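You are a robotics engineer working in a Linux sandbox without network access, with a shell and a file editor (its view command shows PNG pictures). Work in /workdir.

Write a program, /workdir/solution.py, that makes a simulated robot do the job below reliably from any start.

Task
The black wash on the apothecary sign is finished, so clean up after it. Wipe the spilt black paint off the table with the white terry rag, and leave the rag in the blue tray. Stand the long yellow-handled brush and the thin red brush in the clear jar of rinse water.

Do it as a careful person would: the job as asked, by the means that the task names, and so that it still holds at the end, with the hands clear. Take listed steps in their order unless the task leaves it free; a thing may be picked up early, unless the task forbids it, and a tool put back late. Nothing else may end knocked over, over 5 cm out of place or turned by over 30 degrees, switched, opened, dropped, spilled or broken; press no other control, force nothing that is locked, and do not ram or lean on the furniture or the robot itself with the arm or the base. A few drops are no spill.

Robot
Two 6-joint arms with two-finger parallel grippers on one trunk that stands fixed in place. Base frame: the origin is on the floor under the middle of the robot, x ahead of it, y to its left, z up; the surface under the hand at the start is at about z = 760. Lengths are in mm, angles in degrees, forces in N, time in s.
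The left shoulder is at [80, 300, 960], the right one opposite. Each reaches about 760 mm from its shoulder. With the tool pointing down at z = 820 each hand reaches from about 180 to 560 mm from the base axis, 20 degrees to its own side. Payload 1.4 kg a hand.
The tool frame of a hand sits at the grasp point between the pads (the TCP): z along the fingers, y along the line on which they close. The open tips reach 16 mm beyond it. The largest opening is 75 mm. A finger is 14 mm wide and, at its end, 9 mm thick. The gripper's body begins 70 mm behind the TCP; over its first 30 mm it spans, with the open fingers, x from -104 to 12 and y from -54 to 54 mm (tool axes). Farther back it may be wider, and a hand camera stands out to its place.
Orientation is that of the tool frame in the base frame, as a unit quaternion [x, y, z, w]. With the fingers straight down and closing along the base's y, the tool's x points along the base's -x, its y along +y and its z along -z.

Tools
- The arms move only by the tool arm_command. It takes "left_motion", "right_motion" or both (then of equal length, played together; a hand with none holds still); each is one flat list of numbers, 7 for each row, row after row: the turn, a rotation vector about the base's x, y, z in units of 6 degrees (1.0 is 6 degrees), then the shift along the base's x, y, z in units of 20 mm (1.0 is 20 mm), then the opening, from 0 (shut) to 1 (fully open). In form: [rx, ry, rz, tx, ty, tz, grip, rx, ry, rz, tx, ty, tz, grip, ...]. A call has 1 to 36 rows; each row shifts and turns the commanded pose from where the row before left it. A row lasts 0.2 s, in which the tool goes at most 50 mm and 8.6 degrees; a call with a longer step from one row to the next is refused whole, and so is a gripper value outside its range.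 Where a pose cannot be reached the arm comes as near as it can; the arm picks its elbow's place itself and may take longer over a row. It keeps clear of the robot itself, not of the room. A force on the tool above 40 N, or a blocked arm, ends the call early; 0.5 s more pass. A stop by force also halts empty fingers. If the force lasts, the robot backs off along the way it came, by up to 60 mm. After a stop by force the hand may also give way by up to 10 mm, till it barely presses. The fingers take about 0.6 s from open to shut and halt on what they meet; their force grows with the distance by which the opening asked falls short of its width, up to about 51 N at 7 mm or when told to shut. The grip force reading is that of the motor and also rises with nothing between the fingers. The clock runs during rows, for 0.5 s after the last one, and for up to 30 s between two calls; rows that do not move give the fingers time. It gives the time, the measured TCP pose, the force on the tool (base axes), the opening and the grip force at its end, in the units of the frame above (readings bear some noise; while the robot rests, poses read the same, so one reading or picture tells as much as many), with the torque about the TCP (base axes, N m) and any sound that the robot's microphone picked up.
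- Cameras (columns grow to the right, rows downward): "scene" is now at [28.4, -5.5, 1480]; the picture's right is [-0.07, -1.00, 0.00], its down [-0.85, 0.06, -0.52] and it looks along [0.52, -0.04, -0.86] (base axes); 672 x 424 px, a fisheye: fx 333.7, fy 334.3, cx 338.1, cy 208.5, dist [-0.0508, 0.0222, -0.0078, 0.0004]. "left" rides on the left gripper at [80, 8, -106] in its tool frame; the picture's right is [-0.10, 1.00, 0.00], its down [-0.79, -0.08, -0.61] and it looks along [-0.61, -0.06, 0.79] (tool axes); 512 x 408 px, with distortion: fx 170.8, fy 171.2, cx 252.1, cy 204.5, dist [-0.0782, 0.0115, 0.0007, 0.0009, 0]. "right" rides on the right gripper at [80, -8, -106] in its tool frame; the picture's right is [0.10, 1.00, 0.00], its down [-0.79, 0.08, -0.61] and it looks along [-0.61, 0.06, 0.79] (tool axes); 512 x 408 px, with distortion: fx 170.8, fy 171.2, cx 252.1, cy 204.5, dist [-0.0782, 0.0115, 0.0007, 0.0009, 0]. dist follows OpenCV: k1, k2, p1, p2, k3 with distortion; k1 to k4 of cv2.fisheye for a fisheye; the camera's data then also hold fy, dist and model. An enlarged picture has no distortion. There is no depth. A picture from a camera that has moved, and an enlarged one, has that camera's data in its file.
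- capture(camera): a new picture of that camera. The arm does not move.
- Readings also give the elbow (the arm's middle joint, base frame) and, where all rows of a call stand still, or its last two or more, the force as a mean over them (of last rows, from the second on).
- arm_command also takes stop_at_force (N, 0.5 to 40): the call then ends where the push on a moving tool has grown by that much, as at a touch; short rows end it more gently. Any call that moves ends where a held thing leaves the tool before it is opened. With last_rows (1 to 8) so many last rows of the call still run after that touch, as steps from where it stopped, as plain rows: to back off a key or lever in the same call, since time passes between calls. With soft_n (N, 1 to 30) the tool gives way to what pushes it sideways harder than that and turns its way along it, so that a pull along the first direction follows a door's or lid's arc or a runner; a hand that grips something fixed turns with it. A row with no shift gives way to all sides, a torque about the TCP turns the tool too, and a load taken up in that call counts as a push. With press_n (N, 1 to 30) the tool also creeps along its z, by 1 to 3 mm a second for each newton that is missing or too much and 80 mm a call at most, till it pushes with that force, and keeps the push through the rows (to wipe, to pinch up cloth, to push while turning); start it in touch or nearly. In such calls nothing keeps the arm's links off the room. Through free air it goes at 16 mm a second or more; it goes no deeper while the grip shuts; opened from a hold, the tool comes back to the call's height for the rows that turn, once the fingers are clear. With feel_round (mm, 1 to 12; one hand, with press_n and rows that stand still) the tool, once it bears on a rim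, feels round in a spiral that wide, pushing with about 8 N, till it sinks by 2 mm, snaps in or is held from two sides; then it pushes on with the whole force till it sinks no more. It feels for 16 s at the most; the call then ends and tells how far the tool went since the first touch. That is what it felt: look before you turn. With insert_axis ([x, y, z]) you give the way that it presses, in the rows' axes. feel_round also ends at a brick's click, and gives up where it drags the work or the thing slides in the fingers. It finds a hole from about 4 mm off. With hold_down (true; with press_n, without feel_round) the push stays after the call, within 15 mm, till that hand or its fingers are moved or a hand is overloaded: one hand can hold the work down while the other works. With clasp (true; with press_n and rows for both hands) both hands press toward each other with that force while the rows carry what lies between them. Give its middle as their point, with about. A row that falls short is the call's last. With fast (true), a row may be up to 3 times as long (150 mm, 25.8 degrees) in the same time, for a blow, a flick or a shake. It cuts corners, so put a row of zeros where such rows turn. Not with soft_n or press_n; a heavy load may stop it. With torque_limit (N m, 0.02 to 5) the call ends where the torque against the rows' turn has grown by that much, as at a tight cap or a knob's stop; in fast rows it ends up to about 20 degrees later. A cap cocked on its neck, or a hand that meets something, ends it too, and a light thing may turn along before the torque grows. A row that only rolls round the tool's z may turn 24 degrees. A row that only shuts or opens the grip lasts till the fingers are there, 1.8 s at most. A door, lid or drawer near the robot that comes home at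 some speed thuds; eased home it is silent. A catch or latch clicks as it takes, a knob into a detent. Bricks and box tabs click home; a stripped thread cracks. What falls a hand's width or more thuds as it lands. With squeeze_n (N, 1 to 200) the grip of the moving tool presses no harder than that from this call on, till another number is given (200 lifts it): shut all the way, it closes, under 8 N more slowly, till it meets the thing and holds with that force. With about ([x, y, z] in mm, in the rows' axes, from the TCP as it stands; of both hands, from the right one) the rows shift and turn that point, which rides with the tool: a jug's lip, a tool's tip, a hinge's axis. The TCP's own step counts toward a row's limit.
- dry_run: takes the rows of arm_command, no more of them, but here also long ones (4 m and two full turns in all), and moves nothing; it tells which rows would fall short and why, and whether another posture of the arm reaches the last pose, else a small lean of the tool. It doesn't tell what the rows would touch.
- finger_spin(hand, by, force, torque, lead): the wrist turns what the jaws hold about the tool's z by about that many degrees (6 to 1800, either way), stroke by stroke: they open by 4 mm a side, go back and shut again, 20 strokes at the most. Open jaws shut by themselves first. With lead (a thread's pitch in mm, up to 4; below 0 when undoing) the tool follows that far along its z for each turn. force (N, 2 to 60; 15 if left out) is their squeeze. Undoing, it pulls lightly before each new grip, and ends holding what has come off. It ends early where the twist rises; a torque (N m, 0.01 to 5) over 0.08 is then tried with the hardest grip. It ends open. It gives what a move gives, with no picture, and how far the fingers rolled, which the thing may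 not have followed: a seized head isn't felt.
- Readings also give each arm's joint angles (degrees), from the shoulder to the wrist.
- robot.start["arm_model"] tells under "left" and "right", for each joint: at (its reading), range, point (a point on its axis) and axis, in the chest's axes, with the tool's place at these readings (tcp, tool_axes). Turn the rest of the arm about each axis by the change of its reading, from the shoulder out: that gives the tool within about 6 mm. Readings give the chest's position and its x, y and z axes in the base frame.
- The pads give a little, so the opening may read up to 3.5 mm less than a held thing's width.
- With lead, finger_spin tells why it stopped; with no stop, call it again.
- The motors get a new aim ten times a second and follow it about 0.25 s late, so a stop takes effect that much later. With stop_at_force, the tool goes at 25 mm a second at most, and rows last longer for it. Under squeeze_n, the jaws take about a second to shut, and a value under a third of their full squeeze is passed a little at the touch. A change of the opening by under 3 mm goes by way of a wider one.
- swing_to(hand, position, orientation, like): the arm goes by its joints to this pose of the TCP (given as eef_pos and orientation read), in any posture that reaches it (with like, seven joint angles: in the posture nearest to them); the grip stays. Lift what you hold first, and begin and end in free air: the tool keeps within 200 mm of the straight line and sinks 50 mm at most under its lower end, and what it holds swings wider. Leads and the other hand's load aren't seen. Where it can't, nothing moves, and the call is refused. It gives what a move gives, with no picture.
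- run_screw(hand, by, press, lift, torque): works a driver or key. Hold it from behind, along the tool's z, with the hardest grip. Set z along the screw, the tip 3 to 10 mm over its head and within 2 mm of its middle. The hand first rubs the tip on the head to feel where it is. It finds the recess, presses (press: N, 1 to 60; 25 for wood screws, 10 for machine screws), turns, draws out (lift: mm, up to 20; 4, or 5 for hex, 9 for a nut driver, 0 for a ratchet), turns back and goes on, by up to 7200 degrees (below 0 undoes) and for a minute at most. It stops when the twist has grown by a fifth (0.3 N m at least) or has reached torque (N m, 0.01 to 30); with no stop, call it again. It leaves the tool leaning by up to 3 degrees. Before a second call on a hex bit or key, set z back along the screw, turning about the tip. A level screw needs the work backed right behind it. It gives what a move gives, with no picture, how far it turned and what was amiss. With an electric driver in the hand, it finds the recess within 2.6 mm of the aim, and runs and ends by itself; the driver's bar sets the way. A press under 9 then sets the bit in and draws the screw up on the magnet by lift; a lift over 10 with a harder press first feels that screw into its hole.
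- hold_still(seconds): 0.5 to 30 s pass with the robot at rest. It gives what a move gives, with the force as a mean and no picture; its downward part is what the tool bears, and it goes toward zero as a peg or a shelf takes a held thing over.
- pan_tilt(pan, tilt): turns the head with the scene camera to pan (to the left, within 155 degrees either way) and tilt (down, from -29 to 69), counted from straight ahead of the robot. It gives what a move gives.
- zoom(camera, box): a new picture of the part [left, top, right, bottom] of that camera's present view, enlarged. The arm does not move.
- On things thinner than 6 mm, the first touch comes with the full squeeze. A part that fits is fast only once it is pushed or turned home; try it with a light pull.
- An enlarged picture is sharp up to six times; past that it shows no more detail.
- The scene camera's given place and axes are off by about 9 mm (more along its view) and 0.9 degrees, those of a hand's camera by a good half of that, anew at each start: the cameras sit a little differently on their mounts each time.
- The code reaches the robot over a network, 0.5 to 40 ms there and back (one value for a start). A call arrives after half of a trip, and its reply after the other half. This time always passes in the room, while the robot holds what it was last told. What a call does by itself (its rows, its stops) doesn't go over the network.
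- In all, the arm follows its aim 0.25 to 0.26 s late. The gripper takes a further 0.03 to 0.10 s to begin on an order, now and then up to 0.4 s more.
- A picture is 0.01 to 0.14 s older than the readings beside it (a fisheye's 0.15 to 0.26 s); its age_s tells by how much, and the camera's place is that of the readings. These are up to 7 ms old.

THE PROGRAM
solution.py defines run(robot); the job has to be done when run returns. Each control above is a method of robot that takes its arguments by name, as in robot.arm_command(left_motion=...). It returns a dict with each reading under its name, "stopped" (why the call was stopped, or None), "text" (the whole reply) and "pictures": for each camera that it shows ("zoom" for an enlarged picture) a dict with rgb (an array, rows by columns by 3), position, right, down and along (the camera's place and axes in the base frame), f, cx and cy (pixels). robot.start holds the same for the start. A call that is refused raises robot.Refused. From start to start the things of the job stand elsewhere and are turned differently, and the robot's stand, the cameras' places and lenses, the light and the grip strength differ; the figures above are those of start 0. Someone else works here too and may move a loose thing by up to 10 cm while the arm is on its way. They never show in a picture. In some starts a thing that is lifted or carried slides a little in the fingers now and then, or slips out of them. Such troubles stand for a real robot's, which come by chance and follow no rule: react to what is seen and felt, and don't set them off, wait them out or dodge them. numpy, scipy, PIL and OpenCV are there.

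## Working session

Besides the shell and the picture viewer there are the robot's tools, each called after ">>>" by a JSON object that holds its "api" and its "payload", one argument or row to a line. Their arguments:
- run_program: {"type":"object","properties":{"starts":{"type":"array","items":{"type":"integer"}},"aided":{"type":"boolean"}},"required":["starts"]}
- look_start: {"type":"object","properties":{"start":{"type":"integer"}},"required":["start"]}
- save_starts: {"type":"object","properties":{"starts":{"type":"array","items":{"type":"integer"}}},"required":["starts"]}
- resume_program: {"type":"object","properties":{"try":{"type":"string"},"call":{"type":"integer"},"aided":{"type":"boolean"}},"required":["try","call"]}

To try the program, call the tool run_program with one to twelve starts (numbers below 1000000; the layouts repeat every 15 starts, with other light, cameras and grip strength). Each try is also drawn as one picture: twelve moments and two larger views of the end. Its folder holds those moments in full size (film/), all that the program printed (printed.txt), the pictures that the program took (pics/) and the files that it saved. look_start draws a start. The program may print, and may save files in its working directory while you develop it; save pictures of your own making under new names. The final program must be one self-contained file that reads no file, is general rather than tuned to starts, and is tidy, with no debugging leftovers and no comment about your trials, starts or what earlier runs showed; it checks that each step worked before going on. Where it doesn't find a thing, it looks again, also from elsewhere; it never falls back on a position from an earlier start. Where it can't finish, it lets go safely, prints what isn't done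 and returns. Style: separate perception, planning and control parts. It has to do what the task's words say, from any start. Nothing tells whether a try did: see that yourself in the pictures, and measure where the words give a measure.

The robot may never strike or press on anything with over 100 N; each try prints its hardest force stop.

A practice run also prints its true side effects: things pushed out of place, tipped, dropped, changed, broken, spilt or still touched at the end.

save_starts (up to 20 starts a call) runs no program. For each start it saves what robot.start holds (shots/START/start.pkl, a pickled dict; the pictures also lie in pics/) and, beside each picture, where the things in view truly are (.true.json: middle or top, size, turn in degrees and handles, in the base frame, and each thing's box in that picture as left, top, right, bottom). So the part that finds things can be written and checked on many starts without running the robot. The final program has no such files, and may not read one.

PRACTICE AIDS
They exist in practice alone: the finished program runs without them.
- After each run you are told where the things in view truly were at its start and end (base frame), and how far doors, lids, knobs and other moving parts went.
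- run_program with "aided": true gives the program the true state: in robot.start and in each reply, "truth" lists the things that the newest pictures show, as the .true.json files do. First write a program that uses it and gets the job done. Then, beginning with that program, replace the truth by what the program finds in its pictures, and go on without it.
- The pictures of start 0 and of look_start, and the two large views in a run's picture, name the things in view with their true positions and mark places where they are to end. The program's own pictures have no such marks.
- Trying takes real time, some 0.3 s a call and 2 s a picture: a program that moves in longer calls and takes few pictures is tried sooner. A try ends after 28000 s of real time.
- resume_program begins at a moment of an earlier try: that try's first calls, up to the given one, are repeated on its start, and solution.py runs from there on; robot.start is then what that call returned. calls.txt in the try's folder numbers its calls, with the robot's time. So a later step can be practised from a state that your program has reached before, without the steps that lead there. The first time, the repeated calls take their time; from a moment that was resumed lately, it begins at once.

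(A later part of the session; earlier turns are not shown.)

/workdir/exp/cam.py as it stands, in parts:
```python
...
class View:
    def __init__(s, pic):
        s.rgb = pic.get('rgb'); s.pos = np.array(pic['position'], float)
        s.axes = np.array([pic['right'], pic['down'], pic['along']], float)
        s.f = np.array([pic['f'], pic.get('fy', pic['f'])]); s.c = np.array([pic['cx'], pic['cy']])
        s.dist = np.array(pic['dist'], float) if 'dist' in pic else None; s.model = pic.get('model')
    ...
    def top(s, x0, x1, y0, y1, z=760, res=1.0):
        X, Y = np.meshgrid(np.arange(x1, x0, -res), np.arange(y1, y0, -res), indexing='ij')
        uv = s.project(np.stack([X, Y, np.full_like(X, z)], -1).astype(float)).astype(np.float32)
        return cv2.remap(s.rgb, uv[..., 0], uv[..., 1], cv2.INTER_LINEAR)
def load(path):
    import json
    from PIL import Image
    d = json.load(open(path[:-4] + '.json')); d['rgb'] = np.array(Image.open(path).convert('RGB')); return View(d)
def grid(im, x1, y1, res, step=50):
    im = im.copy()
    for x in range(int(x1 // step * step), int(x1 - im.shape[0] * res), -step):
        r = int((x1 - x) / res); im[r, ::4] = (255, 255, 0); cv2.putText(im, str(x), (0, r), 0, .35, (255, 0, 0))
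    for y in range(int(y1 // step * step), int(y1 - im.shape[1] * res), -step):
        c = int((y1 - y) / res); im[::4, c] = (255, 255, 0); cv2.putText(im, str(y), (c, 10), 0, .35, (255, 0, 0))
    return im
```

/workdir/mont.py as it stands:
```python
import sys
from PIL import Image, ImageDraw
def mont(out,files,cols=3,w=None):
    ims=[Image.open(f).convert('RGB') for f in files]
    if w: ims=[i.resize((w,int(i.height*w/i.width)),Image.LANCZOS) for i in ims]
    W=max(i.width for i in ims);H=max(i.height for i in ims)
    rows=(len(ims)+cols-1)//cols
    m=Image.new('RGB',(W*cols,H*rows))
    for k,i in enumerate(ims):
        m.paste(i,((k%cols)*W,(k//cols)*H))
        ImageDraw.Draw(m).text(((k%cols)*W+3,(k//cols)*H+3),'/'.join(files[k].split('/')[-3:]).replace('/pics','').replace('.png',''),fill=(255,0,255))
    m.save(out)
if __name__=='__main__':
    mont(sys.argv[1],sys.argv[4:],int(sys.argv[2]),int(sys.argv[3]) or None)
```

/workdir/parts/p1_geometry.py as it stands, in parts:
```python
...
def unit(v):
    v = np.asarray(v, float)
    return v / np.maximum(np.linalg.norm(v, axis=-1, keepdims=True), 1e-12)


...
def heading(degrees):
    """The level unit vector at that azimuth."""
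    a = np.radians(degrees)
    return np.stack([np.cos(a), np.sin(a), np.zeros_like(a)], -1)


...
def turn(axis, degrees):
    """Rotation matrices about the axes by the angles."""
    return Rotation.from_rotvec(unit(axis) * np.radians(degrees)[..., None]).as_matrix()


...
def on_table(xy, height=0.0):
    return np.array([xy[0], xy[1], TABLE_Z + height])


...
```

>>> {"api": "run_program", "payload": {
  "starts": [1,2,3,4,5,6,7,8,9,11,12,13],
  "aided": true
}}

```text
start 1: the program ran to its end; ended at 6 s after 9 calls; force stops 0; side effects: none; picture: runs/009_start1/film.png
truly, at the start (base frame, mm): terry rag middle [657.0, 130.0, 769.0]; sorting tray top [346.0, -37.0, 762.0], turned 100.0 degrees; flat paint brush middle [588.0, -296.0, 767.0], turned 63.0 degrees; water jar middle [436.0, -308.0, 825.0], turned -92.0 degrees; detail brush middle [362.0, 163.0, 763.0], turned 148.0 degrees; tube cap middle [548.0, 442.0, 784.0], turned 93.0 degrees; lamp black paint tube middle [631.0, 446.0, 773.0], turned 93.0 degrees; sorting tray middle [346.0, -37.0, 772.0], turned 103.0 degrees; tube cap middle [553.0, 545.0, 784.0], turned 87.0 degrees; tube cap middle [627.0, -325.0, 784.0], turned 92.0 degrees; antique gold paint tube middle [636.0, 540.0, 773.0], turned 87.0 degrees; tube cap middle [543.0, 613.0, 784.0], turned 92.0 degrees; copper paint tube middle [626.0, 617.0, 773.0], turned 92.0 degrees; pearl grey paint tube middle [710.0, -323.0, 773.0], turned 92.0 degrees; paint palette middle [793.0, 162.0, 766.0], turned -90.0 degrees; tube cap middle [548.0, 700.0, 784.0], turned 90.0 degrees
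truly, at the end (base frame, mm): terry rag middle [657.0, 130.0, 769.0]; sorting tray top [346.0, -37.0, 762.0], turned 100.0 degrees; flat paint brush middle [588.0, -296.0, 767.0], turned 63.0 degrees; water jar middle [436.0, -308.0, 825.0], turned -92.0 degrees; detail brush middle [362.0, 163.0, 763.0], turned 148.0 degrees

start 2: the program ran to its end; ended at 6 s after 9 calls; force stops 0; side effects: none; picture: runs/009_start2/film.png
truly, at the start (base frame, mm): terry rag middle [607.0, 130.0, 769.0]; sorting tray top [290.0, -84.0, 762.0], turned 86.0 degrees; flat paint brush middle [538.0, -296.0, 767.0], turned 63.0 degrees; water jar middle [430.0, -210.0, 825.0], turned -90.0 degrees; detail brush middle [333.0, 161.0, 763.0], turned -46.0 degrees; tube cap middle [498.0, 442.0, 784.0], turned 93.0 degrees; sorting tray middle [290.0, -84.0, 772.0], turned 89.0 degrees; lamp black paint tube middle [581.0, 446.0, 773.0], turned 93.0 degrees; tube cap middle [503.0, 545.0, 784.0], turned 87.0 degrees; tube cap middle [577.0, -325.0, 784.0], turned 92.0 degrees; antique gold paint tube middle [586.0, 540.0, 773.0], turned 87.0 degrees; tube cap middle [493.0, 613.0, 784.0], turned 92.0 degrees; pearl grey paint tube middle [660.0, -323.0, 773.0], turned 92.0 degrees; copper paint tube middle [576.0, 617.0, 773.0], turned 92.0 degrees; paint palette middle [743.0, 162.0, 766.0], turned -90.0 degrees; felt scrap middle [790.0, 287.0, 772.0]
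truly, at the end (base frame, mm): terry rag middle [607.0, 130.0, 769.0]; sorting tray top [290.0, -84.0, 762.0], turned 86.0 degrees; flat paint brush middle [538.0, -296.0, 767.0], turned 63.0 degrees; water jar middle [430.0, -210.0, 825.0], turned -90.0 degrees; detail brush middle [333.0, 161.0, 763.0], turned -46.0 degrees

start 3: the program ran to its end; ended at 6 s after 9 calls; force stops 0; side effects: none; picture: runs/009_start3/film.png
truly, at the start (base frame, mm): terry rag middle [408.0, 521.0, 769.0]; sorting tray top [330.0, 125.0, 762.0], turned 122.0 degrees; flat paint brush middle [661.0, 171.0, 767.0], turned 108.0 degrees; water jar middle [559.0, 41.0, 825.0], turned -38.0 degrees; detail brush middle [238.0, 433.0, 763.0], turned -126.0 degrees; sorting tray middle [330.0, 125.0, 772.0], turned 125.0 degrees; apothecary sign middle [634.0, 407.0, 766.0], turned -45.0 degrees; felt sheet middle [656.0, 420.0, 761.0]; tube cap middle [708.0, 178.0, 784.0], turned 137.0 degrees; paint palette middle [481.0, 640.0, 766.0], turned -45.0 degrees; pearl grey paint tube middle [766.0, 238.0, 773.0], turned 137.0 degrees; lattice medallion middle [654.0, 649.0, 762.0], turned -45.0 degrees
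truly, at the end (base frame, mm): terry rag middle [408.0, 521.0, 769.0]; sorting tray top [330.0, 125.0, 762.0], turned 122.0 degrees; flat paint brush middle [661.0, 171.0, 767.0], turned 108.0 degrees; water jar middle [559.0, 41.0, 825.0], turned -38.0 degrees; detail brush middle [238.0, 433.0, 763.0], turned -126.0 degrees; lamp black paint tube middle [166.0, 726.0, 773.0], turned 138.0 degrees; tube cap middle [-14.0, 782.0, 784.0], turned 137.0 degrees; copper paint tube middle [42.0, 843.0, 773.0], turned 137.0 degrees; tube cap middle [-72.0, 847.0, 784.0], turned 135.0 degrees; olive green paint tube middle [-14.0, 906.0, 773.0], turned 135.0 degrees; felt scrap middle [427.0, 761.0, 772.0]; paint palette middle [481.0, 640.0, 766.0], turned -45.0 degrees

start 4: the program ran to its end; ended at 6 s after 9 calls; force stops 0; side effects: none; picture: runs/009_start4/film.png
truly, at the start (base frame, mm): terry rag middle [607.0, 230.0, 769.0]; sorting tray top [293.0, -51.0, 762.0], turned -29.0 degrees; flat paint brush middle [538.0, -196.0, 767.0], turned 63.0 degrees; water jar middle [372.0, -231.0, 825.0], turned 63.0 degrees; detail brush middle [305.0, 203.0, 763.0], turned 88.0 degrees; tube cap middle [577.0, -225.0, 784.0], turned 92.0 degrees; pearl grey paint tube middle [660.0, -223.0, 773.0], turned 92.0 degrees; tube cap middle [498.0, 542.0, 784.0], turned 93.0 degrees; lamp black paint tube middle [581.0, 546.0, 773.0], turned 93.0 degrees; dragonfly middle [800.0, -201.0, 762.0], turned -89.0 degrees; sorting tray middle [293.0, -51.0, 772.0], turned -26.0 degrees; apothecary sign middle [686.0, -11.0, 766.0], turned -90.0 degrees; paint palette middle [743.0, 262.0, 766.0], turned -90.0 degrees; felt sheet middle [711.0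, -17.0, 761.0]; tube cap middle [503.0, 645.0, 784.0], turned 87.0 degrees; antique gold paint tube middle [586.0, 640.0, 773.0], turned 87.0 degrees
truly, at the end (base frame, mm): terry rag middle [607.0, 230.0, 769.0]; sorting tray top [293.0, -51.0, 762.0], turned -29.0 degrees; flat paint brush middle [538.0, -196.0, 767.0], turned 63.0 degrees; water jar middle [372.0, -231.0, 825.0], turned 63.0 degrees; detail brush middle [305.0, 203.0, 763.0], turned 88.0 degrees

start 5: the program ran to its end; ended at 6 s after 9 calls; force stops 0; side effects: none; picture: runs/009_start5/film.png
truly, at the start (base frame, mm): terry rag middle [657.0, 80.0, 769.0]; sorting tray top [334.0, -65.0, 762.0], turned -13.0 degrees; flat paint brush middle [588.0, -346.0, 767.0], turned 63.0 degrees; water jar middle [390.0, -244.0, 825.0], turned -4.0 degrees; detail brush middle [485.0, 285.0, 763.0], turned -154.0 degrees; tube cap middle [548.0, 392.0, 784.0], turned 93.0 degrees; sorting tray middle [334.0, -65.0, 772.0], turned -10.0 degrees; lamp black paint tube middle [631.0, 396.0, 773.0], turned 93.0 degrees; tube cap middle [553.0, 495.0, 784.0], turned 87.0 degrees; antique gold paint tube middle [636.0, 490.0, 773.0], turned 87.0 degrees; tube cap middle [543.0, 563.0, 784.0], turned 92.0 degrees; tube cap middle [627.0, -375.0, 784.0], turned 92.0 degrees; copper paint tube middle [626.0, 567.0, 773.0], turned 92.0 degrees; tube cap middle [548.0, 650.0, 784.0], turned 90.0 degrees; pearl grey paint tube middle [710.0, -373.0, 773.0], turned 92.0 degrees; olive green paint tube middle [631.0, 650.0, 773.0], turned 90.0 degrees
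truly, at the end (base frame, mm): terry rag middle [657.0, 80.0, 769.0]; sorting tray top [334.0, -65.0, 762.0], turned -13.0 degrees; flat paint brush middle [588.0, -346.0, 767.0], turned 63.0 degrees; water jar middle [390.0, -244.0, 825.0], turned -4.0 degrees; detail brush middle [485.0, 285.0, 763.0], turned -154.0 degrees

start 6: the program ran to its end; ended at 6 s after 9 calls; force stops 0; side effects: none; picture: runs/009_start6/film.png
truly, at the start (base frame, mm): terry rag middle [607.0, 130.0, 769.0]; sorting tray top [250.0, -188.0, 762.0], turned -94.0 degrees; flat paint brush middle [538.0, -296.0, 767.0], turned 63.0 degrees; water jar middle [430.0, -210.0, 825.0], turned -90.0 degrees; detail brush middle [303.0, 241.0, 763.0], turned 50.0 degrees; sorting tray middle [250.0, -188.0, 772.0], turned -91.0 degrees; tube cap middle [498.0, 442.0, 784.0], turned 93.0 degrees; lamp black paint tube middle [581.0, 446.0, 773.0], turned 93.0 degrees; tube cap middle [503.0, 545.0, 784.0], turned 87.0 degrees; tube cap middle [577.0, -325.0, 784.0], turned 92.0 degrees; antique gold paint tube middle [586.0, 540.0, 773.0], turned 87.0 degrees; tube cap middle [493.0, 613.0, 784.0], turned 92.0 degrees; pearl grey paint tube middle [660.0, -323.0, 773.0], turned 92.0 degrees; copper paint tube middle [576.0, 617.0, 773.0], turned 92.0 degrees; paint palette middle [743.0, 162.0, 766.0], turned -90.0 degrees; felt scrap middle [790.0, 287.0, 772.0]
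truly, at the end (base frame, mm): terry rag middle [607.0, 130.0, 769.0]; sorting tray top [250.0, -188.0, 762.0], turned -94.0 degrees; flat paint brush middle [538.0, -296.0, 767.0], turned 63.0 degrees; water jar middle [430.0, -210.0, 825.0], turned -90.0 degrees; detail brush middle [303.0, 241.0, 763.0], turned 50.0 degrees; tube cap middle [493.0, 613.0, 784.0], turned 92.0 degrees; tube cap middle [503.0, 545.0, 784.0], turned 87.0 degrees; tube cap middle [498.0, 700.0, 784.0], turned 90.0 degrees

start 7: the program ran to its end; ended at 6 s after 9 calls; force stops 0; side effects: none; picture: runs/009_start7/film.png
truly, at the start (base frame, mm): terry rag middle [657.0, 80.0, 769.0]; sorting tray top [326.0, -97.0, 762.0], turned 176.0 degrees; flat paint brush middle [588.0, -346.0, 767.0], turned 63.0 degrees; water jar middle [371.0, -266.0, 825.0], turned 7.0 degrees; detail brush middle [495.0, 200.0, 763.0], turned 98.0 degrees; tube cap middle [627.0, -375.0, 784.0], turned 92.0 degrees; pearl grey paint tube middle [710.0, -373.0, 773.0], turned 92.0 degrees; lamp black paint tube middle [631.0, 396.0, 773.0], turned 93.0 degrees; tube cap middle [553.0, 495.0, 784.0], turned 87.0 degrees; sorting tray middle [326.0, -97.0, 772.0], turned 179.0 degrees; apothecary sign middle [736.0, -161.0, 766.0], turned -90.0 degrees; felt sheet middle [761.0, -167.0, 761.0]; antique gold paint tube middle [636.0, 490.0, 773.0], turned 87.0 degrees; tube cap middle [543.0, 563.0, 784.0], turned 92.0 degrees; copper paint tube middle [626.0, 567.0, 773.0], turned 92.0 degrees; dragonfly middle [850.0, -351.0, 762.0], turned -89.0 degrees
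truly, at the end (base frame, mm): terry rag middle [657.0, 80.0, 769.0]; sorting tray top [326.0, -97.0, 762.0], turned 176.0 degrees; flat paint brush middle [588.0, -346.0, 767.0], turned 63.0 degrees; water jar middle [371.0, -266.0, 825.0], turned 7.0 degrees; detail brush middle [495.0, 200.0, 763.0], turned 98.0 degrees

start 8: the program ran to its end; ended at 6 s after 9 calls; force stops 0; side effects: none; picture: runs/009_start8/film.png
truly, at the start (base frame, mm): terry rag middle [657.0, 80.0, 769.0]; sorting tray top [334.0, -43.0, 762.0], turned -8.0 degrees; flat paint brush middle [588.0, -346.0, 767.0], turned 63.0 degrees; water jar middle [480.0, -260.0, 825.0], turned -90.0 degrees; detail brush middle [479.0, 218.0, 763.0], turned 138.0 degrees; tube cap middle [627.0, -375.0, 784.0], turned 92.0 degrees; lamp black paint tube middle [631.0, 396.0, 773.0], turned 93.0 degrees; tube cap middle [553.0, 495.0, 784.0], turned 87.0 degrees; sorting tray middle [334.0, -43.0, 772.0], turned -5.0 degrees; antique gold paint tube middle [636.0, 490.0, 773.0], turned 87.0 degrees; tube cap middle [543.0, 563.0, 784.0], turned 92.0 degrees; pearl grey paint tube middle [710.0, -373.0, 773.0], turned 92.0 degrees; copper paint tube middle [626.0, 567.0, 773.0], turned 92.0 degrees; apothecary sign middle [736.0, -161.0, 766.0], turned -90.0 degrees; tube cap middle [548.0, 650.0, 784.0], turned 90.0 degrees; felt sheet middle [761.0, -167.0, 761.0]
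truly, at the end (base frame, mm): terry rag middle [657.0, 80.0, 769.0]; sorting tray top [334.0, -43.0, 762.0], turned -8.0 degrees; flat paint brush middle [588.0, -346.0, 767.0], turned 63.0 degrees; water jar middle [480.0, -260.0, 825.0], turned -90.0 degrees; detail brush middle [479.0, 218.0, 763.0], turned 138.0 degrees

start 9: the program ran to its end; ended at 7 s after 10 calls; force stops 0; side effects: none; picture: runs/009_start9/film.png
truly, at the start (base frame, mm): terry rag middle [607.0, 130.0, 769.0]; sorting tray top [266.0, -242.0, 762.0], turned 92.0 degrees; flat paint brush middle [538.0, -296.0, 767.0], turned 63.0 degrees; water jar middle [430.0, -210.0, 825.0], turned -90.0 degrees; detail brush middle [291.0, 155.0, 763.0], turned 151.0 degrees; sorting tray middle [266.0, -242.0, 772.0], turned 95.0 degrees; tube cap middle [498.0, 442.0, 784.0], turned 93.0 degrees; lamp black paint tube middle [581.0, 446.0, 773.0], turned 93.0 degrees; tube cap middle [503.0, 545.0, 784.0], turned 87.0 degrees; tube cap middle [577.0, -325.0, 784.0], turned 92.0 degrees; antique gold paint tube middle [586.0, 540.0, 773.0], turned 87.0 degrees; tube cap middle [493.0, 613.0, 784.0], turned 92.0 degrees; pearl grey paint tube middle [660.0, -323.0, 773.0], turned 92.0 degrees; copper paint tube middle [576.0, 617.0, 773.0], turned 92.0 degrees; paint palette middle [743.0, 162.0, 766.0], turned -90.0 degrees; felt scrap middle [790.0, 287.0, 772.0]
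truly, at the end (base frame, mm): terry rag middle [607.0, 130.0, 769.0]; sorting tray top [266.0, -242.0, 762.0], turned 92.0 degrees; flat paint brush middle [538.0, -296.0, 767.0], turned 63.0 degrees; water jar middle [430.0, -210.0, 825.0], turned -90.0 degrees; detail brush middle [291.0, 155.0, 763.0], turned 151.0 degrees; tube cap middle [493.0, 613.0, 784.0], turned 92.0 degrees; sorting tray middle [266.0, -242.0, 772.0], turned 95.0 degrees

start 11: the program ran to its end; ended at 7 s after 9 calls; force stops 0; side effects: none; picture: runs/009_start11/film.png
truly, at the start (base frame, mm): terry rag middle [657.0, 130.0, 769.0]; sorting tray top [332.0, -135.0, 762.0], turned 85.0 degrees; flat paint brush middle [588.0, -296.0, 767.0], turned 63.0 degrees; water jar middle [480.0, -210.0, 825.0], turned -90.0 degrees; detail brush middle [464.0, 224.0, 763.0], turned -97.0 degrees; sorting tray middle [332.0, -135.0, 772.0], turned 88.0 degrees; tube cap middle [627.0, -325.0, 784.0], turned 92.0 degrees; lamp black paint tube middle [631.0, 446.0, 773.0], turned 93.0 degrees; tube cap middle [553.0, 545.0, 784.0], turned 87.0 degrees; pearl grey paint tube middle [710.0, -323.0, 773.0], turned 92.0 degrees; antique gold paint tube middle [636.0, 540.0, 773.0], turned 87.0 degrees; tube cap middle [543.0, 613.0, 784.0], turned 92.0 degrees; apothecary sign middle [736.0, -111.0, 766.0], turned -90.0 degrees; copper paint tube middle [626.0, 617.0, 773.0], turned 92.0 degrees; felt sheet middle [761.0, -117.0, 761.0]; paint palette middle [793.0, 162.0, 766.0], turned -90.0 degrees
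truly, at the end (base frame, mm): terry rag middle [657.0, 130.0, 769.0]; sorting tray top [332.0, -135.0, 762.0], turned 85.0 degrees; flat paint brush middle [588.0, -296.0, 767.0], turned 63.0 degrees; water jar middle [480.0, -210.0, 825.0], turned -90.0 degrees; detail brush middle [464.0, 224.0, 763.0], turned -97.0 degrees

start 12: the program ran to its end; ended at 6 s after 9 calls; force stops 0; side effects: none; picture: runs/009_start12/film.png
truly, at the start (base frame, mm): terry rag middle [657.0, 80.0, 769.0]; sorting tray top [340.0, -160.0, 762.0], turned -93.0 degrees; flat paint brush middle [588.0, -346.0, 767.0], turned 63.0 degrees; water jar middle [480.0, -260.0, 825.0], turned -90.0 degrees; detail brush middle [470.0, 277.0, 763.0], turned 17.0 degrees; sorting tray middle [340.0, -160.0, 772.0], turned -90.0 degrees; tube cap middle [627.0, -375.0, 784.0], turned 92.0 degrees; lamp black paint tube middle [631.0, 396.0, 773.0], turned 93.0 degrees; tube cap middle [553.0, 495.0, 784.0], turned 87.0 degrees; tube cap middle [543.0, 563.0, 784.0], turned 92.0 degrees; antique gold paint tube middle [636.0, 490.0, 773.0], turned 87.0 degrees; pearl grey paint tube middle [710.0, -373.0, 773.0], turned 92.0 degrees; copper paint tube middle [626.0, 567.0, 773.0], turned 92.0 degrees; apothecary sign middle [736.0, -161.0, 766.0], turned -90.0 degrees; tube cap middle [548.0, 650.0, 784.0], turned 90.0 degrees; felt sheet middle [761.0, -167.0, 761.0]
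truly, at the end (base frame, mm): terry rag middle [657.0, 80.0, 769.0]; sorting tray top [340.0, -160.0, 762.0], turned -93.0 degrees; flat paint brush middle [588.0, -346.0, 767.0], turned 63.0 degrees; water jar middle [480.0, -260.0, 825.0], turned -90.0 degrees; detail brush middle [470.0, 277.0, 763.0], turned 17.0 degrees

start 13: the program ran to its end; ended at 6 s after 9 calls; force stops 0; side effects: none; picture: runs/009_start13/film.png
truly, at the start (base frame, mm): terry rag middle [657.0, 30.0, 769.0]; sorting tray top [323.0, -186.0, 762.0], turned 87.0 degrees; flat paint brush middle [588.0, -396.0, 767.0], turned 63.0 degrees; water jar middle [480.0, -310.0, 825.0], turned -90.0 degrees; detail brush middle [426.0, 15.0, 763.0], turned -157.0 degrees; sorting tray middle [323.0, -186.0, 772.0], turned 90.0 degrees; tube cap middle [548.0, 342.0, 784.0], turned 93.0 degrees; lamp black paint tube middle [631.0, 346.0, 773.0], turned 93.0 degrees; tube cap middle [627.0, -425.0, 784.0], turned 92.0 degrees; tube cap middle [543.0, 513.0, 784.0], turned 92.0 degrees; antique gold paint tube middle [636.0, 440.0, 773.0], turned 87.0 degrees; copper paint tube middle [626.0, 517.0, 773.0], turned 92.0 degrees; pearl grey paint tube middle [710.0, -423.0, 773.0], turned 92.0 degrees; tube cap middle [548.0, 600.0, 784.0], turned 90.0 degrees; apothecary sign middle [736.0, -211.0, 766.0], turned -90.0 degrees; olive green paint tube middle [631.0, 600.0, 773.0], turned 90.0 degrees
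truly, at the end (base frame, mm): terry rag middle [657.0, 30.0, 769.0]; sorting tray top [323.0, -186.0, 762.0], turned 87.0 degrees; flat paint brush middle [588.0, -396.0, 767.0], turned 63.0 degrees; water jar middle [480.0, -310.0, 825.0], turned -90.0 degrees; detail brush middle [426.0, 15.0, 763.0], turned -157.0 degrees
```

```bash
cd /workdir; cat > t5.py <<'E'
exec(open('exp/base.py').read());exec(open('exp/cam.py').read())
from PIL import Image
import glob
ims=[]
for i in (3,9,11,13):
    d=f'runs/009_start{i}'
    fs=sorted(glob.glob(d+'/pics/*_zoom.png'))[:2]
    a,b=[load(f).top(100,900,-700,750,res=1.8) for f in fs]
    a[:,417:]=b[:,417:]
    ims.append(grid(a,900,750,1.8,200))
Image.fromarray(np.vstack([np.hstack(ims[:2]),np.hstack(ims[2:])])).save('view/a.png')
E
python3 t5.py; python3 mont.py view/b.png 4 400 $(for i in 1 2 3 4 5 6 7 8 9 11 12 13; do ls runs/009_start$i/pics/*zoom.png | sed -n 3p; done)
```

```text
(no output)
```

View /workdir/view/a.png

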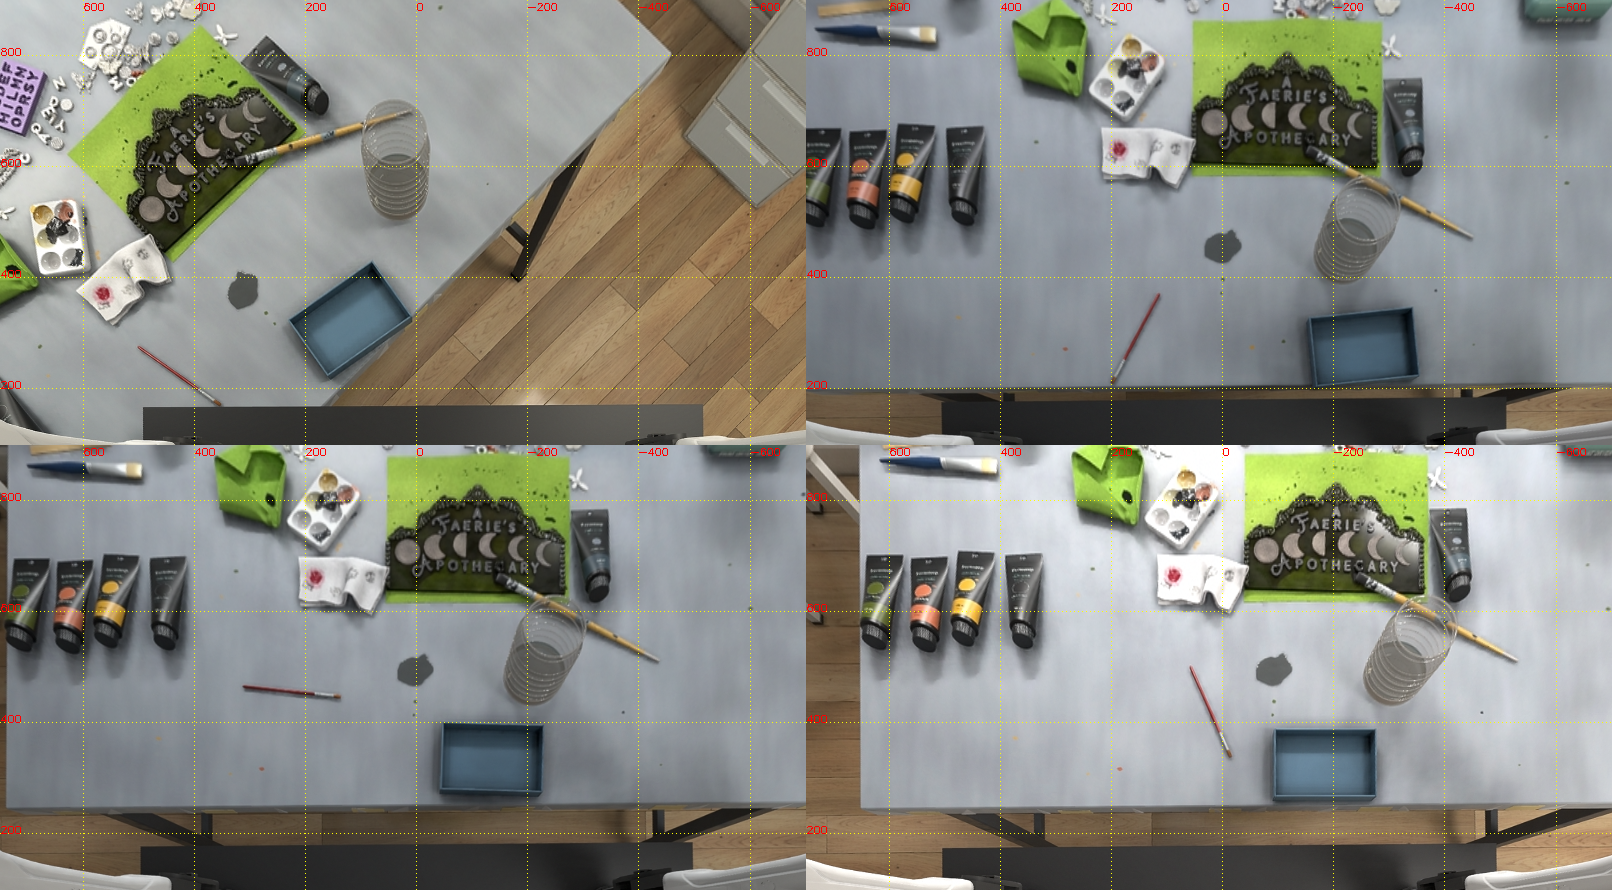

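View /workdir/view/b.png

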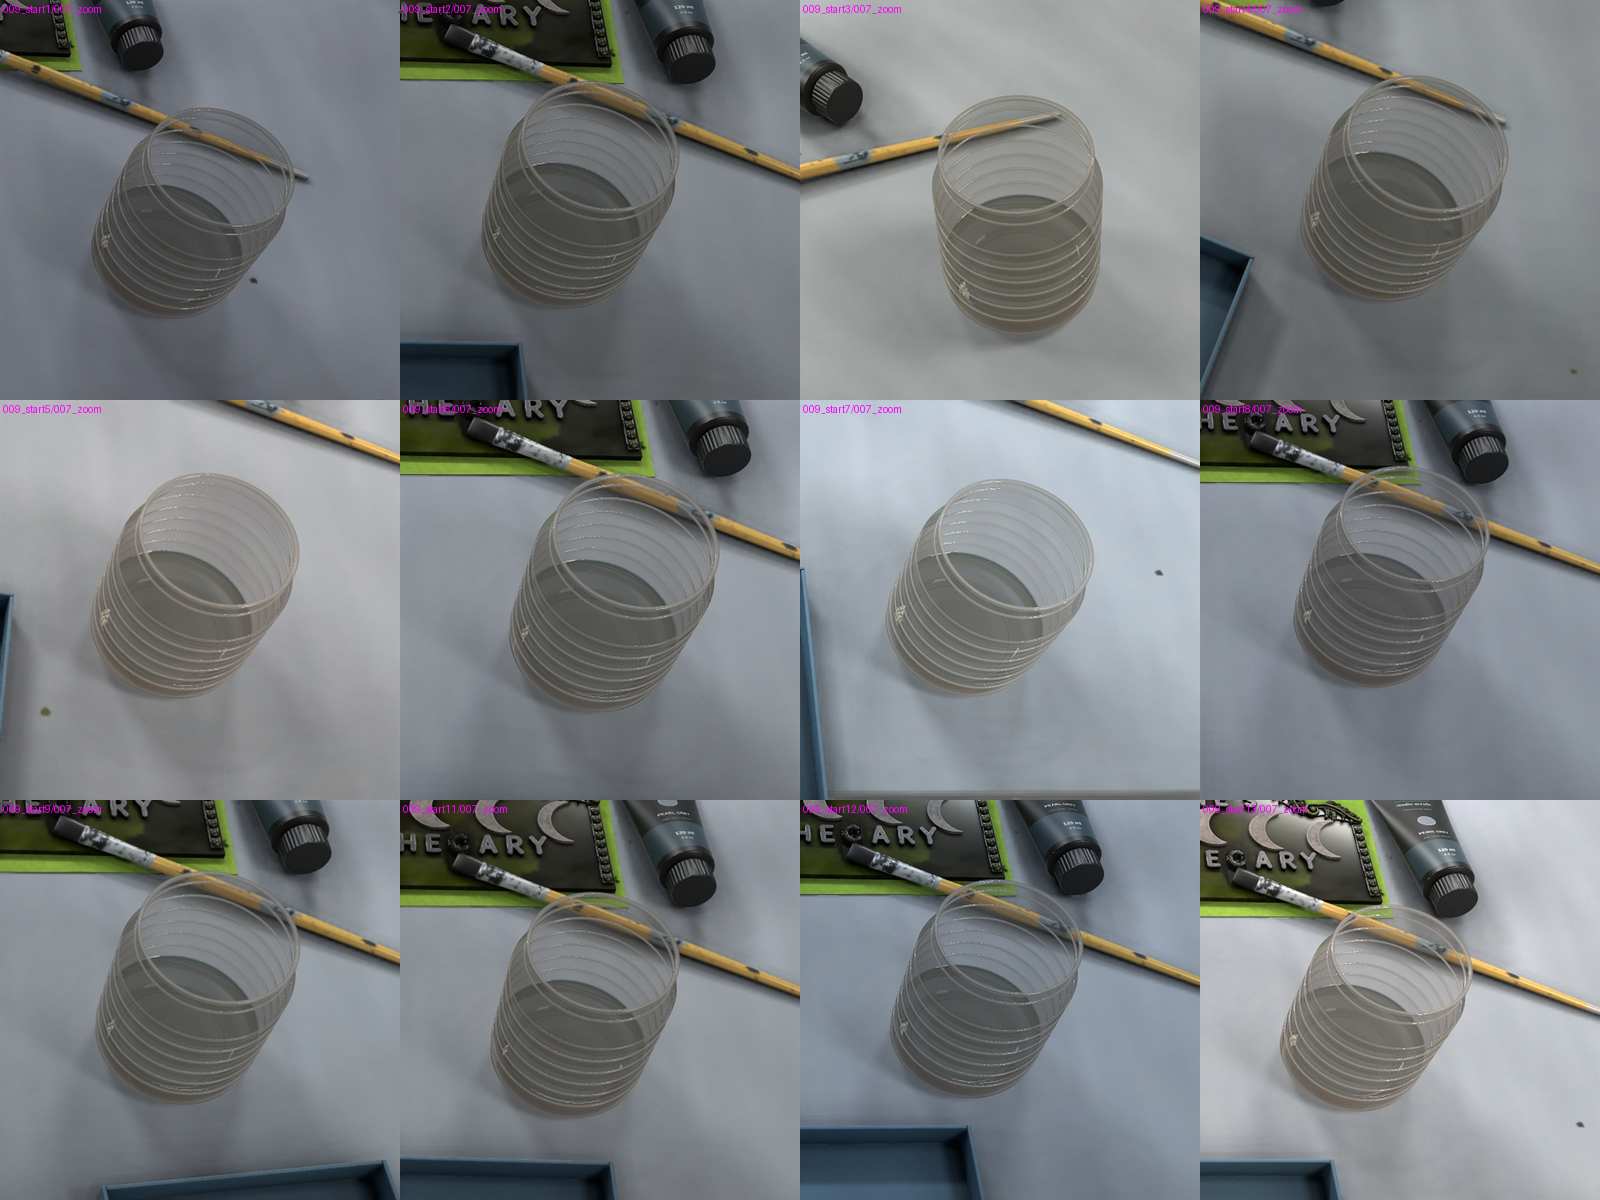

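```bash
cd /workdir; cat > parts/p2a_pictures.py <<'E'
# ======================================================================================
# Perception: pictures, and flat charts of them, in colours relative to the bare table
# ======================================================================================

def ramp(value, low, high):
    """0 at low, 1 at high, straight in between."""
    return np.clip((value - low) / (high - low), 0, 1)


def blur(image, sigma):
    return cv2.GaussianBlur(np.asarray(image, np.float32), (0, 0), sigma)


def disc(radius):
    n = 2 * int(round(radius)) + 1
    return cv2.getStructuringElement(cv2.MORPH_ELLIPSE, (n, n))


class Camera:
    """A camera's place and lens."""

    def __init__(self, data):
        self.eye = np.array(data["position"], float)
        self.axes = np.array([data["right"], data["down"], data["along"]], float)
        self.focal = np.array([data["f"], data.get("fy", data["f"])], float)
        self.centre = np.array([data["cx"], data["cy"]], float)
        self.fisheye = data.get("model") == "fisheye"
        self.dist = np.array(data.get("dist", np.zeros(5)), float)
        self.size = np.array(data["rgb"].shape[1::-1])

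    def depth(self, points):
        return (points - self.eye) @ self.axes[2]

    def project(self, points):
        local = (points - self.eye) @ self.axes.T
        xy = local[..., :2] / np.maximum(local[..., 2:], 1e-3)
        r2 = np.maximum(dot(xy, xy), 1e-12)[..., None]
        if self.fisheye:
            angle = np.arctan(np.sqrt(r2))
            xy = xy * angle * np.polyval(np.r_[self.dist[::-1], 1], angle ** 2) / np.sqrt(r2)
        elif self.dist.any():
            k1, k2, p1, p2, k3 = self.dist
            r2, (x, y) = np.minimum(r2, 9.0), np.moveaxis(np.clip(xy, -3, 3), -1, 0)
            skew = np.stack([2 * p1 * x * y + 2 * p2 * x * x, 2 * p2 * x * y + 2 * p1 * y * y], -1) + r2 * [p2, p1]
            xy = xy * np.polyval([k3, k2, k1, 1], r2) + skew
        return np.clip(xy * self.focal + self.centre, -5000, 5000)


class Picture(Camera):
    """A picture as shade, redness and blueness against the bare table (all logarithmic).

    seen is False where the robot hides the view; hide() and hide_balls() mark such parts.
    """

    def __init__(self, data):
        super().__init__(data)
        self.rgb = data["rgb"]
        self.seen = np.ones(self.rgb.shape[:2], np.uint8)
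        self.colour = None

    def hide(self, corners, border):
        outline = cv2.convexHull(self.project(corners).astype(np.int32))
        cv2.fillConvexPoly(self.seen, outline, 0)
        cv2.polylines(self.seen, [outline], True, 0, 2 * border)

    def hide_balls(self, centres, radii):
        for centre, radius in zip(centres, radii):
            if self.depth(centre) > 2 * radius:
                side = unit(np.cross(centre - self.eye, self.axes[1]))
                ring = heading(np.arange(0, 360, 30.0))[:, :2] @ [side, np.cross(side, unit(centre - self.eye))]
                self.hide(centre + radius * ring, 1)

    def table_colour(self):
        """The bare table's colour at each pixel: a smooth surface through the plain, cool grey parts."""
        height, width = self.seen.shape
        small = cv2.resize(self.rgb, (width // 6, height // 6), interpolation=cv2.INTER_AREA)
        log = np.log(small.astype(np.float32) + 4)
        rough = cv2.morphologyEx(log[..., 1], cv2.MORPH_GRADIENT, disc(1))
        seen = cv2.resize(self.seen, log.shape[1::-1], interpolation=cv2.INTER_NEAREST) > 0
        red, blue = log[..., 0] - log[..., 1], log[..., 2] - log[..., 1]
        plain = seen & (rough < 0.06) & (small[..., 1] > 60) & (small[..., 1] < 250) & (np.abs(red + 0.04) < 0.14)
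        plain &= (blue - red > -0.05) & (blue - red < 0.4)
        if plain.sum() < 40:
            return np.full(self.rgb.shape, 150.0, np.float32)
        v, u = np.meshgrid(*[np.linspace(-1, 1, n) for n in plain.shape], indexing="ij")
        terms = np.stack([np.ones_like(u), u, v, u * u, u * v, v * v, u ** 3, u * u * v, u * v * v, v ** 3], -1)
        stiffness = np.diag([0, 2, 2, 3, 3, 3, 6, 6, 6, 6]) * 1e-3
        A, values = terms[plain], log[plain]
        weights = np.zeros((A.shape[1], 3))
        weights[0] = np.median(values, axis=0)
        for tolerance in (3.0, 2.0, 1.5, 1.0, 1.0, 1.0):
            off = values - A @ weights
            miss = (off[:, 1] / 0.07) ** 2 + ((off[:, 2] - off[:, 0]) / 0.025) ** 2
            w = 1 / (1 + miss / tolerance ** 2) ** 2
            w /= w.sum()
            weights = np.linalg.solve(A.T @ (A * w[:, None]) + stiffness, A.T @ (values * w[:, None]))
        return np.exp(cv2.resize((terms @ weights).astype(np.float32), (width, height))) - 4

    def relative_colour(self):
        if self.colour is None:
            log = np.log((self.rgb.astype(np.float32) / self.table_colour() + 0.1) / 1.1)
            self.colour = np.stack([log.mean(-1), log[..., 0] - log[..., 1], log[..., 2] - log[..., 1]], -1)
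        return self.colour

    def sample(self, points):
        """Colour and visibility on a grid of points in space."""
        uv = self.project(points).astype(np.float32)
        colour = cv2.remap(self.relative_colour(), uv, None, cv2.INTER_LINEAR, borderMode=cv2.BORDER_REPLICATE)
        return colour, (cv2.remap(self.seen, uv, None, cv2.INTER_NEAREST) > 0) & (self.depth(points) > 1)


class Chart:
    """What the pictures show of a rectangle in space; rows run along the first axis, columns along the second."""

    def __init__(self, pictures, middle, half, step, axes=((1, 0, 0), (0, 1, 0))):
        self.pictures, self.step, self.axes = pictures, step, np.array(axes, float)
        half = np.broadcast_to(np.asarray(half, float), 2)
        self.corner = np.asarray(middle, float) - half @ self.axes
        self.points = self.place(np.moveaxis(np.indices((2 * half / step).astype(int) + 1), 0, -1))
        colour, self.seen = np.zeros(self.points.shape, np.float32), np.zeros(self.points.shape[:2], bool)
        for picture in pictures:
            values, seen = picture.sample(self.points)
            colour[seen & ~self.seen] = values[seen & ~self.seen]
            self.seen |= seen
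        self.shade, self.red, self.blue = (np.ascontiguousarray(colour[..., i]) for i in range(3))
        self.warmth = self.red - self.blue

    def place(self, cells):
        return self.corner + (np.asarray(cells) * self.step) @ self.axes

    def cell(self, points):
        return (points - self.corner) @ self.axes.T / self.step

    def read(self, image, points):
        cells = np.moveaxis(self.cell(points), -1, 0)
        return ndimage.map_coordinates(np.asarray(image, np.float32), cells, order=1)

    def smooth(self, image, mm):
        return blur(image, mm / self.step)

    def morph(self, image, operation, mm):
        return cv2.morphologyEx(np.asarray(image, np.float32), operation, disc(mm / self.step))

    def patches(self, mask, least_area):
        """The mask's connected parts that cover at least so many square millimetres."""
        labels, count = ndimage.label(mask)
        areas = np.bincount(labels.ravel(), minlength=count + 1) * self.step ** 2
        return [labels == i for i in range(1, count + 1) if areas[i] >= least_area]

    def bare(self):
        """Where the table shows, lit or in soft shadow."""
        shade, warmth, red = (self.smooth(c, 1.5) for c in (self.shade, self.warmth, self.red))
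        return self.seen & (shade > -0.42) & (shade < 0.2) & (np.abs(warmth) < 0.085) & (np.abs(red) < 0.07)


E
cat > dev.py <<'E'
import glob, json, pickle, os, sys, time
from PIL import Image
for f in sorted(glob.glob('/workdir/parts/p*.py')): exec(compile(open(f).read(), f, 'exec'))
np.set_printoptions(precision=1, suppress=True, linewidth=170)
def data(path):
    d = json.load(open(path[:-4] + '.json')); d['rgb'] = np.array(Image.open(path).convert('RGB')); return d
def pic(path): return Picture(data(path))
def flip(a): return np.ascontiguousarray(a[::-1, ::-1])
def gray(a, lo, hi): return np.repeat((255 * ramp(flip(np.asarray(a, float)), lo, hi)).astype(np.uint8)[..., None], 3, -1)
def rel(c):
    g = c.shade - (c.red + c.blue) / 3
    return flip(np.clip((np.exp(np.stack([g + c.red, g, g + c.blue], -1)) * 1.1 - .1) * 150 * c.seen[..., None], 0, 255).astype(np.uint8))
def px(c, p):
    r, k = c.cell(np.asarray(p, float)); return int(c.seen.shape[1] - 1 - k), int(c.seen.shape[0] - 1 - r)
def tile(ims, cols, out='view/a.png'):
    H = max(i.shape[0] for i in ims); W = max(i.shape[1] for i in ims)
    m = np.zeros((H * ((len(ims) + cols - 1) // cols), W * cols, 3), np.uint8)
    for k, i in enumerate(ims): m[(k // cols) * H:(k // cols) * H + i.shape[0], (k % cols) * W:(k % cols) * W + i.shape[1]] = i
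    Image.fromarray(m).save(out)
def truth(i):
    T = {}
    for c in ('scene', 'left', 'right'):
        for t in json.load(open(f'/workdir/shots/{i % 15}/pics/000_{c}.true.json'))['things']:
            if 'centre' in t: T.setdefault(t['name'], t)
    return T
E
cat > t6.py <<'E'
exec(open('dev.py').read())
ims=[]
for i in (3,13,1):
    fs=sorted(glob.glob(f'runs/009_start{i}/pics/*_zoom.png'))
    t=time.time();c=Chart([pic(f) for f in fs[:2]],on_table([480,60]),[330,620],2.4);print(time.time()-t)
    ims+=[gray(c.shade,-.8,.5),gray(c.warmth,-.2,.3),gray(c.bare(),0,1)]
tile(ims,3)
E
python3 t6.py
```

```text
0.23227190971374512
0.1916670799255371
0.1303722858428955
```

View /workdir/view/a.png

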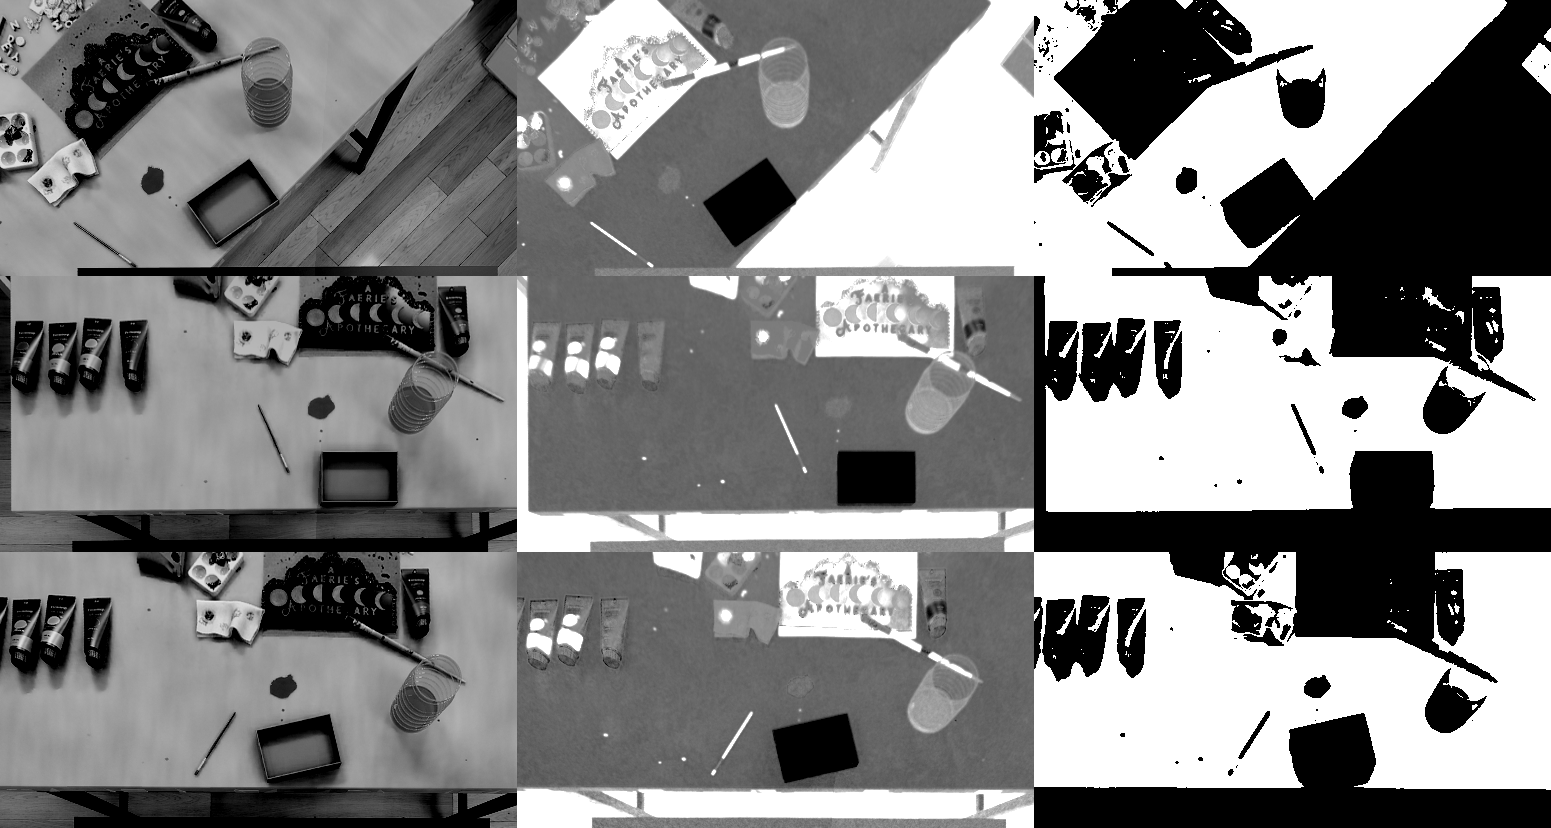

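```bash
cd /workdir; cat > t7.py <<'E'
exec(open('dev.py').read())
np.set_printoptions(precision=2)
rows=[]
for i in (1,2,3,4,5,6,7,8,9,11,12,13):
    T=truth(i);fs=sorted(glob.glob(f'runs/009_start{i}/pics/*_zoom.png'))
    P=[pic(f) for f in fs[:2]]
    def stats(c,m): return np.array([np.median(x[m]) for x in (c.shade,c.red,c.blue)])
    out=[]
    c=Chart(P,on_table(T['terry rag']['centre']),70,1.); out+=['rag',stats(c,c.shade>np.percentile(c.shade,60)),'stain',stats(c,c.red>np.percentile(c.red,98.5))]
    a=T['flat paint brush']; sp=np.array(a['centre'])+turn(UP,a['yaw']-63.)@[-86,294,0]
    c=Chart(P,on_table(sp),45,1.); out+=['spill',stats(c,c.shade<-.4),(c.shade<-.4).sum()]
    c=Chart(P,on_table(T['sorting tray']['centre']),35,1.); out+=['tray',stats(c,c.seen)]
    c=Chart(P,on_table(T['water jar']['centre'],30),25,1.); out+=['jar',stats(c,c.seen)]
    c=Chart(P,on_table(T['detail brush']['centre']),40,1.); out+=['red',stats(c,c.red>np.sort(c.red.ravel())[-150])]
    c=Chart(P,on_table(a['centre']),40,1.); y=c.warmth+2*c.red; out+=['yel',stats(c,y>np.sort(y.ravel())[-200])]
    print(i,*out)
    if i in (1,5,7,13):
        for n,L in (('flat paint brush',330),('detail brush',180)):
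            a=T[n]; d=heading(a['yaw'])
            c=Chart(P,np.array(a['centre']),[28,185],.5,axes=(np.cross(UP,d),d))
            im=np.vstack([rel(c)]); 
            for k in range(0,371,10): im[:4 if k%50 else 9,min(2*k,740)]=(255,0,0)
            rows.append(im)
tile(rows,2)
E
python3 t7.py
```

```text
1 rag [ 0.22  0.04 -0.04] stain [-0.7   0.88  0.15] spill [-0.64 -0.01 -0.03] 2578 tray [-0.29 -0.21  0.11] jar [-0.5   0.04 -0.07] red [-0.93  0.76 -0.01] yel [-0.46  0.24 -0.56]
2 rag [ 0.23  0.04 -0.04] stain [-0.73  0.91  0.15] spill [-0.63 -0.   -0.03] 2623 tray [-0.42 -0.21  0.11] jar [-0.49  0.04 -0.07] red [-0.94  0.77 -0.03] yel [-0.34  0.23 -0.52]
3 rag [ 0.23  0.04 -0.04] stain [-0.68  0.9   0.12] spill [-0.63 -0.   -0.04] 2655 tray [-0.25 -0.21  0.11] jar [-0.5   0.04 -0.07] red [-0.81  0.71 -0.06] yel [-0.38  0.23 -0.54]
4 rag [ 0.24  0.04 -0.04] stain [-0.62  0.8   0.1 ] spill [-0.63 -0.   -0.03] 2556 tray [-0.33 -0.2   0.1 ] jar [-0.46  0.04 -0.07] red [-0.99  0.79 -0.05] yel [-0.38  0.23 -0.55]
5 rag [ 0.19  0.01 -0.02] stain [-0.58  0.76  0.09] spill [-0.6  -0.   -0.03] 2597 tray [-0.32 -0.19  0.1 ] jar [-0.51  0.04 -0.07] red [-0.49  0.49 -0.03] yel [-0.4   0.23 -0.53]
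6 rag [ 0.22  0.04 -0.04] stain [-0.7   0.89  0.14] spill [-0.61 -0.01 -0.03] 2799 tray [-0.44 -0.19  0.1 ] jar [-0.5   0.05 -0.07] red [-1.08  0.89 -0.04] yel [-0.5   0.22 -0.4 ]
7 rag [ 0.13  0.05 -0.04] stain [-0.66  0.81  0.12] spill [-0.59 -0.01 -0.03] 2564 tray [-0.3 -0.2  0.1] jar [-0.47  0.04 -0.07] red [-1.17  0.79 -0.02] yel [-0.41  0.22 -0.53]
8 rag [ 0.2   0.04 -0.04] stain [-0.66  0.81  0.12] spill [-0.62 -0.01 -0.03] 2723 tray [-0.33 -0.2   0.11] jar [-0.48  0.04 -0.07] red [-0.81  0.62 -0.02] yel [-0.46  0.19 -0.33]
9 rag [ 0.21  0.04 -0.04] stain [-0.61  0.79  0.11] spill [-0.6  -0.01 -0.03] 2672 tray [-0.33 -0.2   0.11] jar [-0.48  0.04 -0.07] red [-0.67  0.68 -0.03] yel [-0.43  0.21 -0.43]
11 rag [ 0.22  0.04 -0.04] stain [-0.61  0.78  0.1 ] spill [-0.61 -0.   -0.03] 2489 tray [-0.38 -0.2   0.1 ] jar [-0.49  0.04 -0.07] red [-1.04  0.67 -0.02] yel [-0.37  0.22 -0.5 ]
12 rag [ 0.21  0.04 -0.04] stain [-0.72  0.91  0.16] spill [-0.61 -0.01 -0.02] 2662 tray [-0.36 -0.19  0.1 ] jar [-0.5   0.04 -0.07] red [-0.98  0.8   0.01] yel [-0.36  0.2  -0.41]
13 rag [ 0.12  0.02 -0.03] stain [-0.63  0.79  0.11] spill [-0.59 -0.   -0.03] 2559 tray [-0.38 -0.19  0.1 ] jar [-0.49  0.04 -0.07] red [-0.83  0.63 -0.03] yel [-0.43  0.19 -0.4 ]
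```

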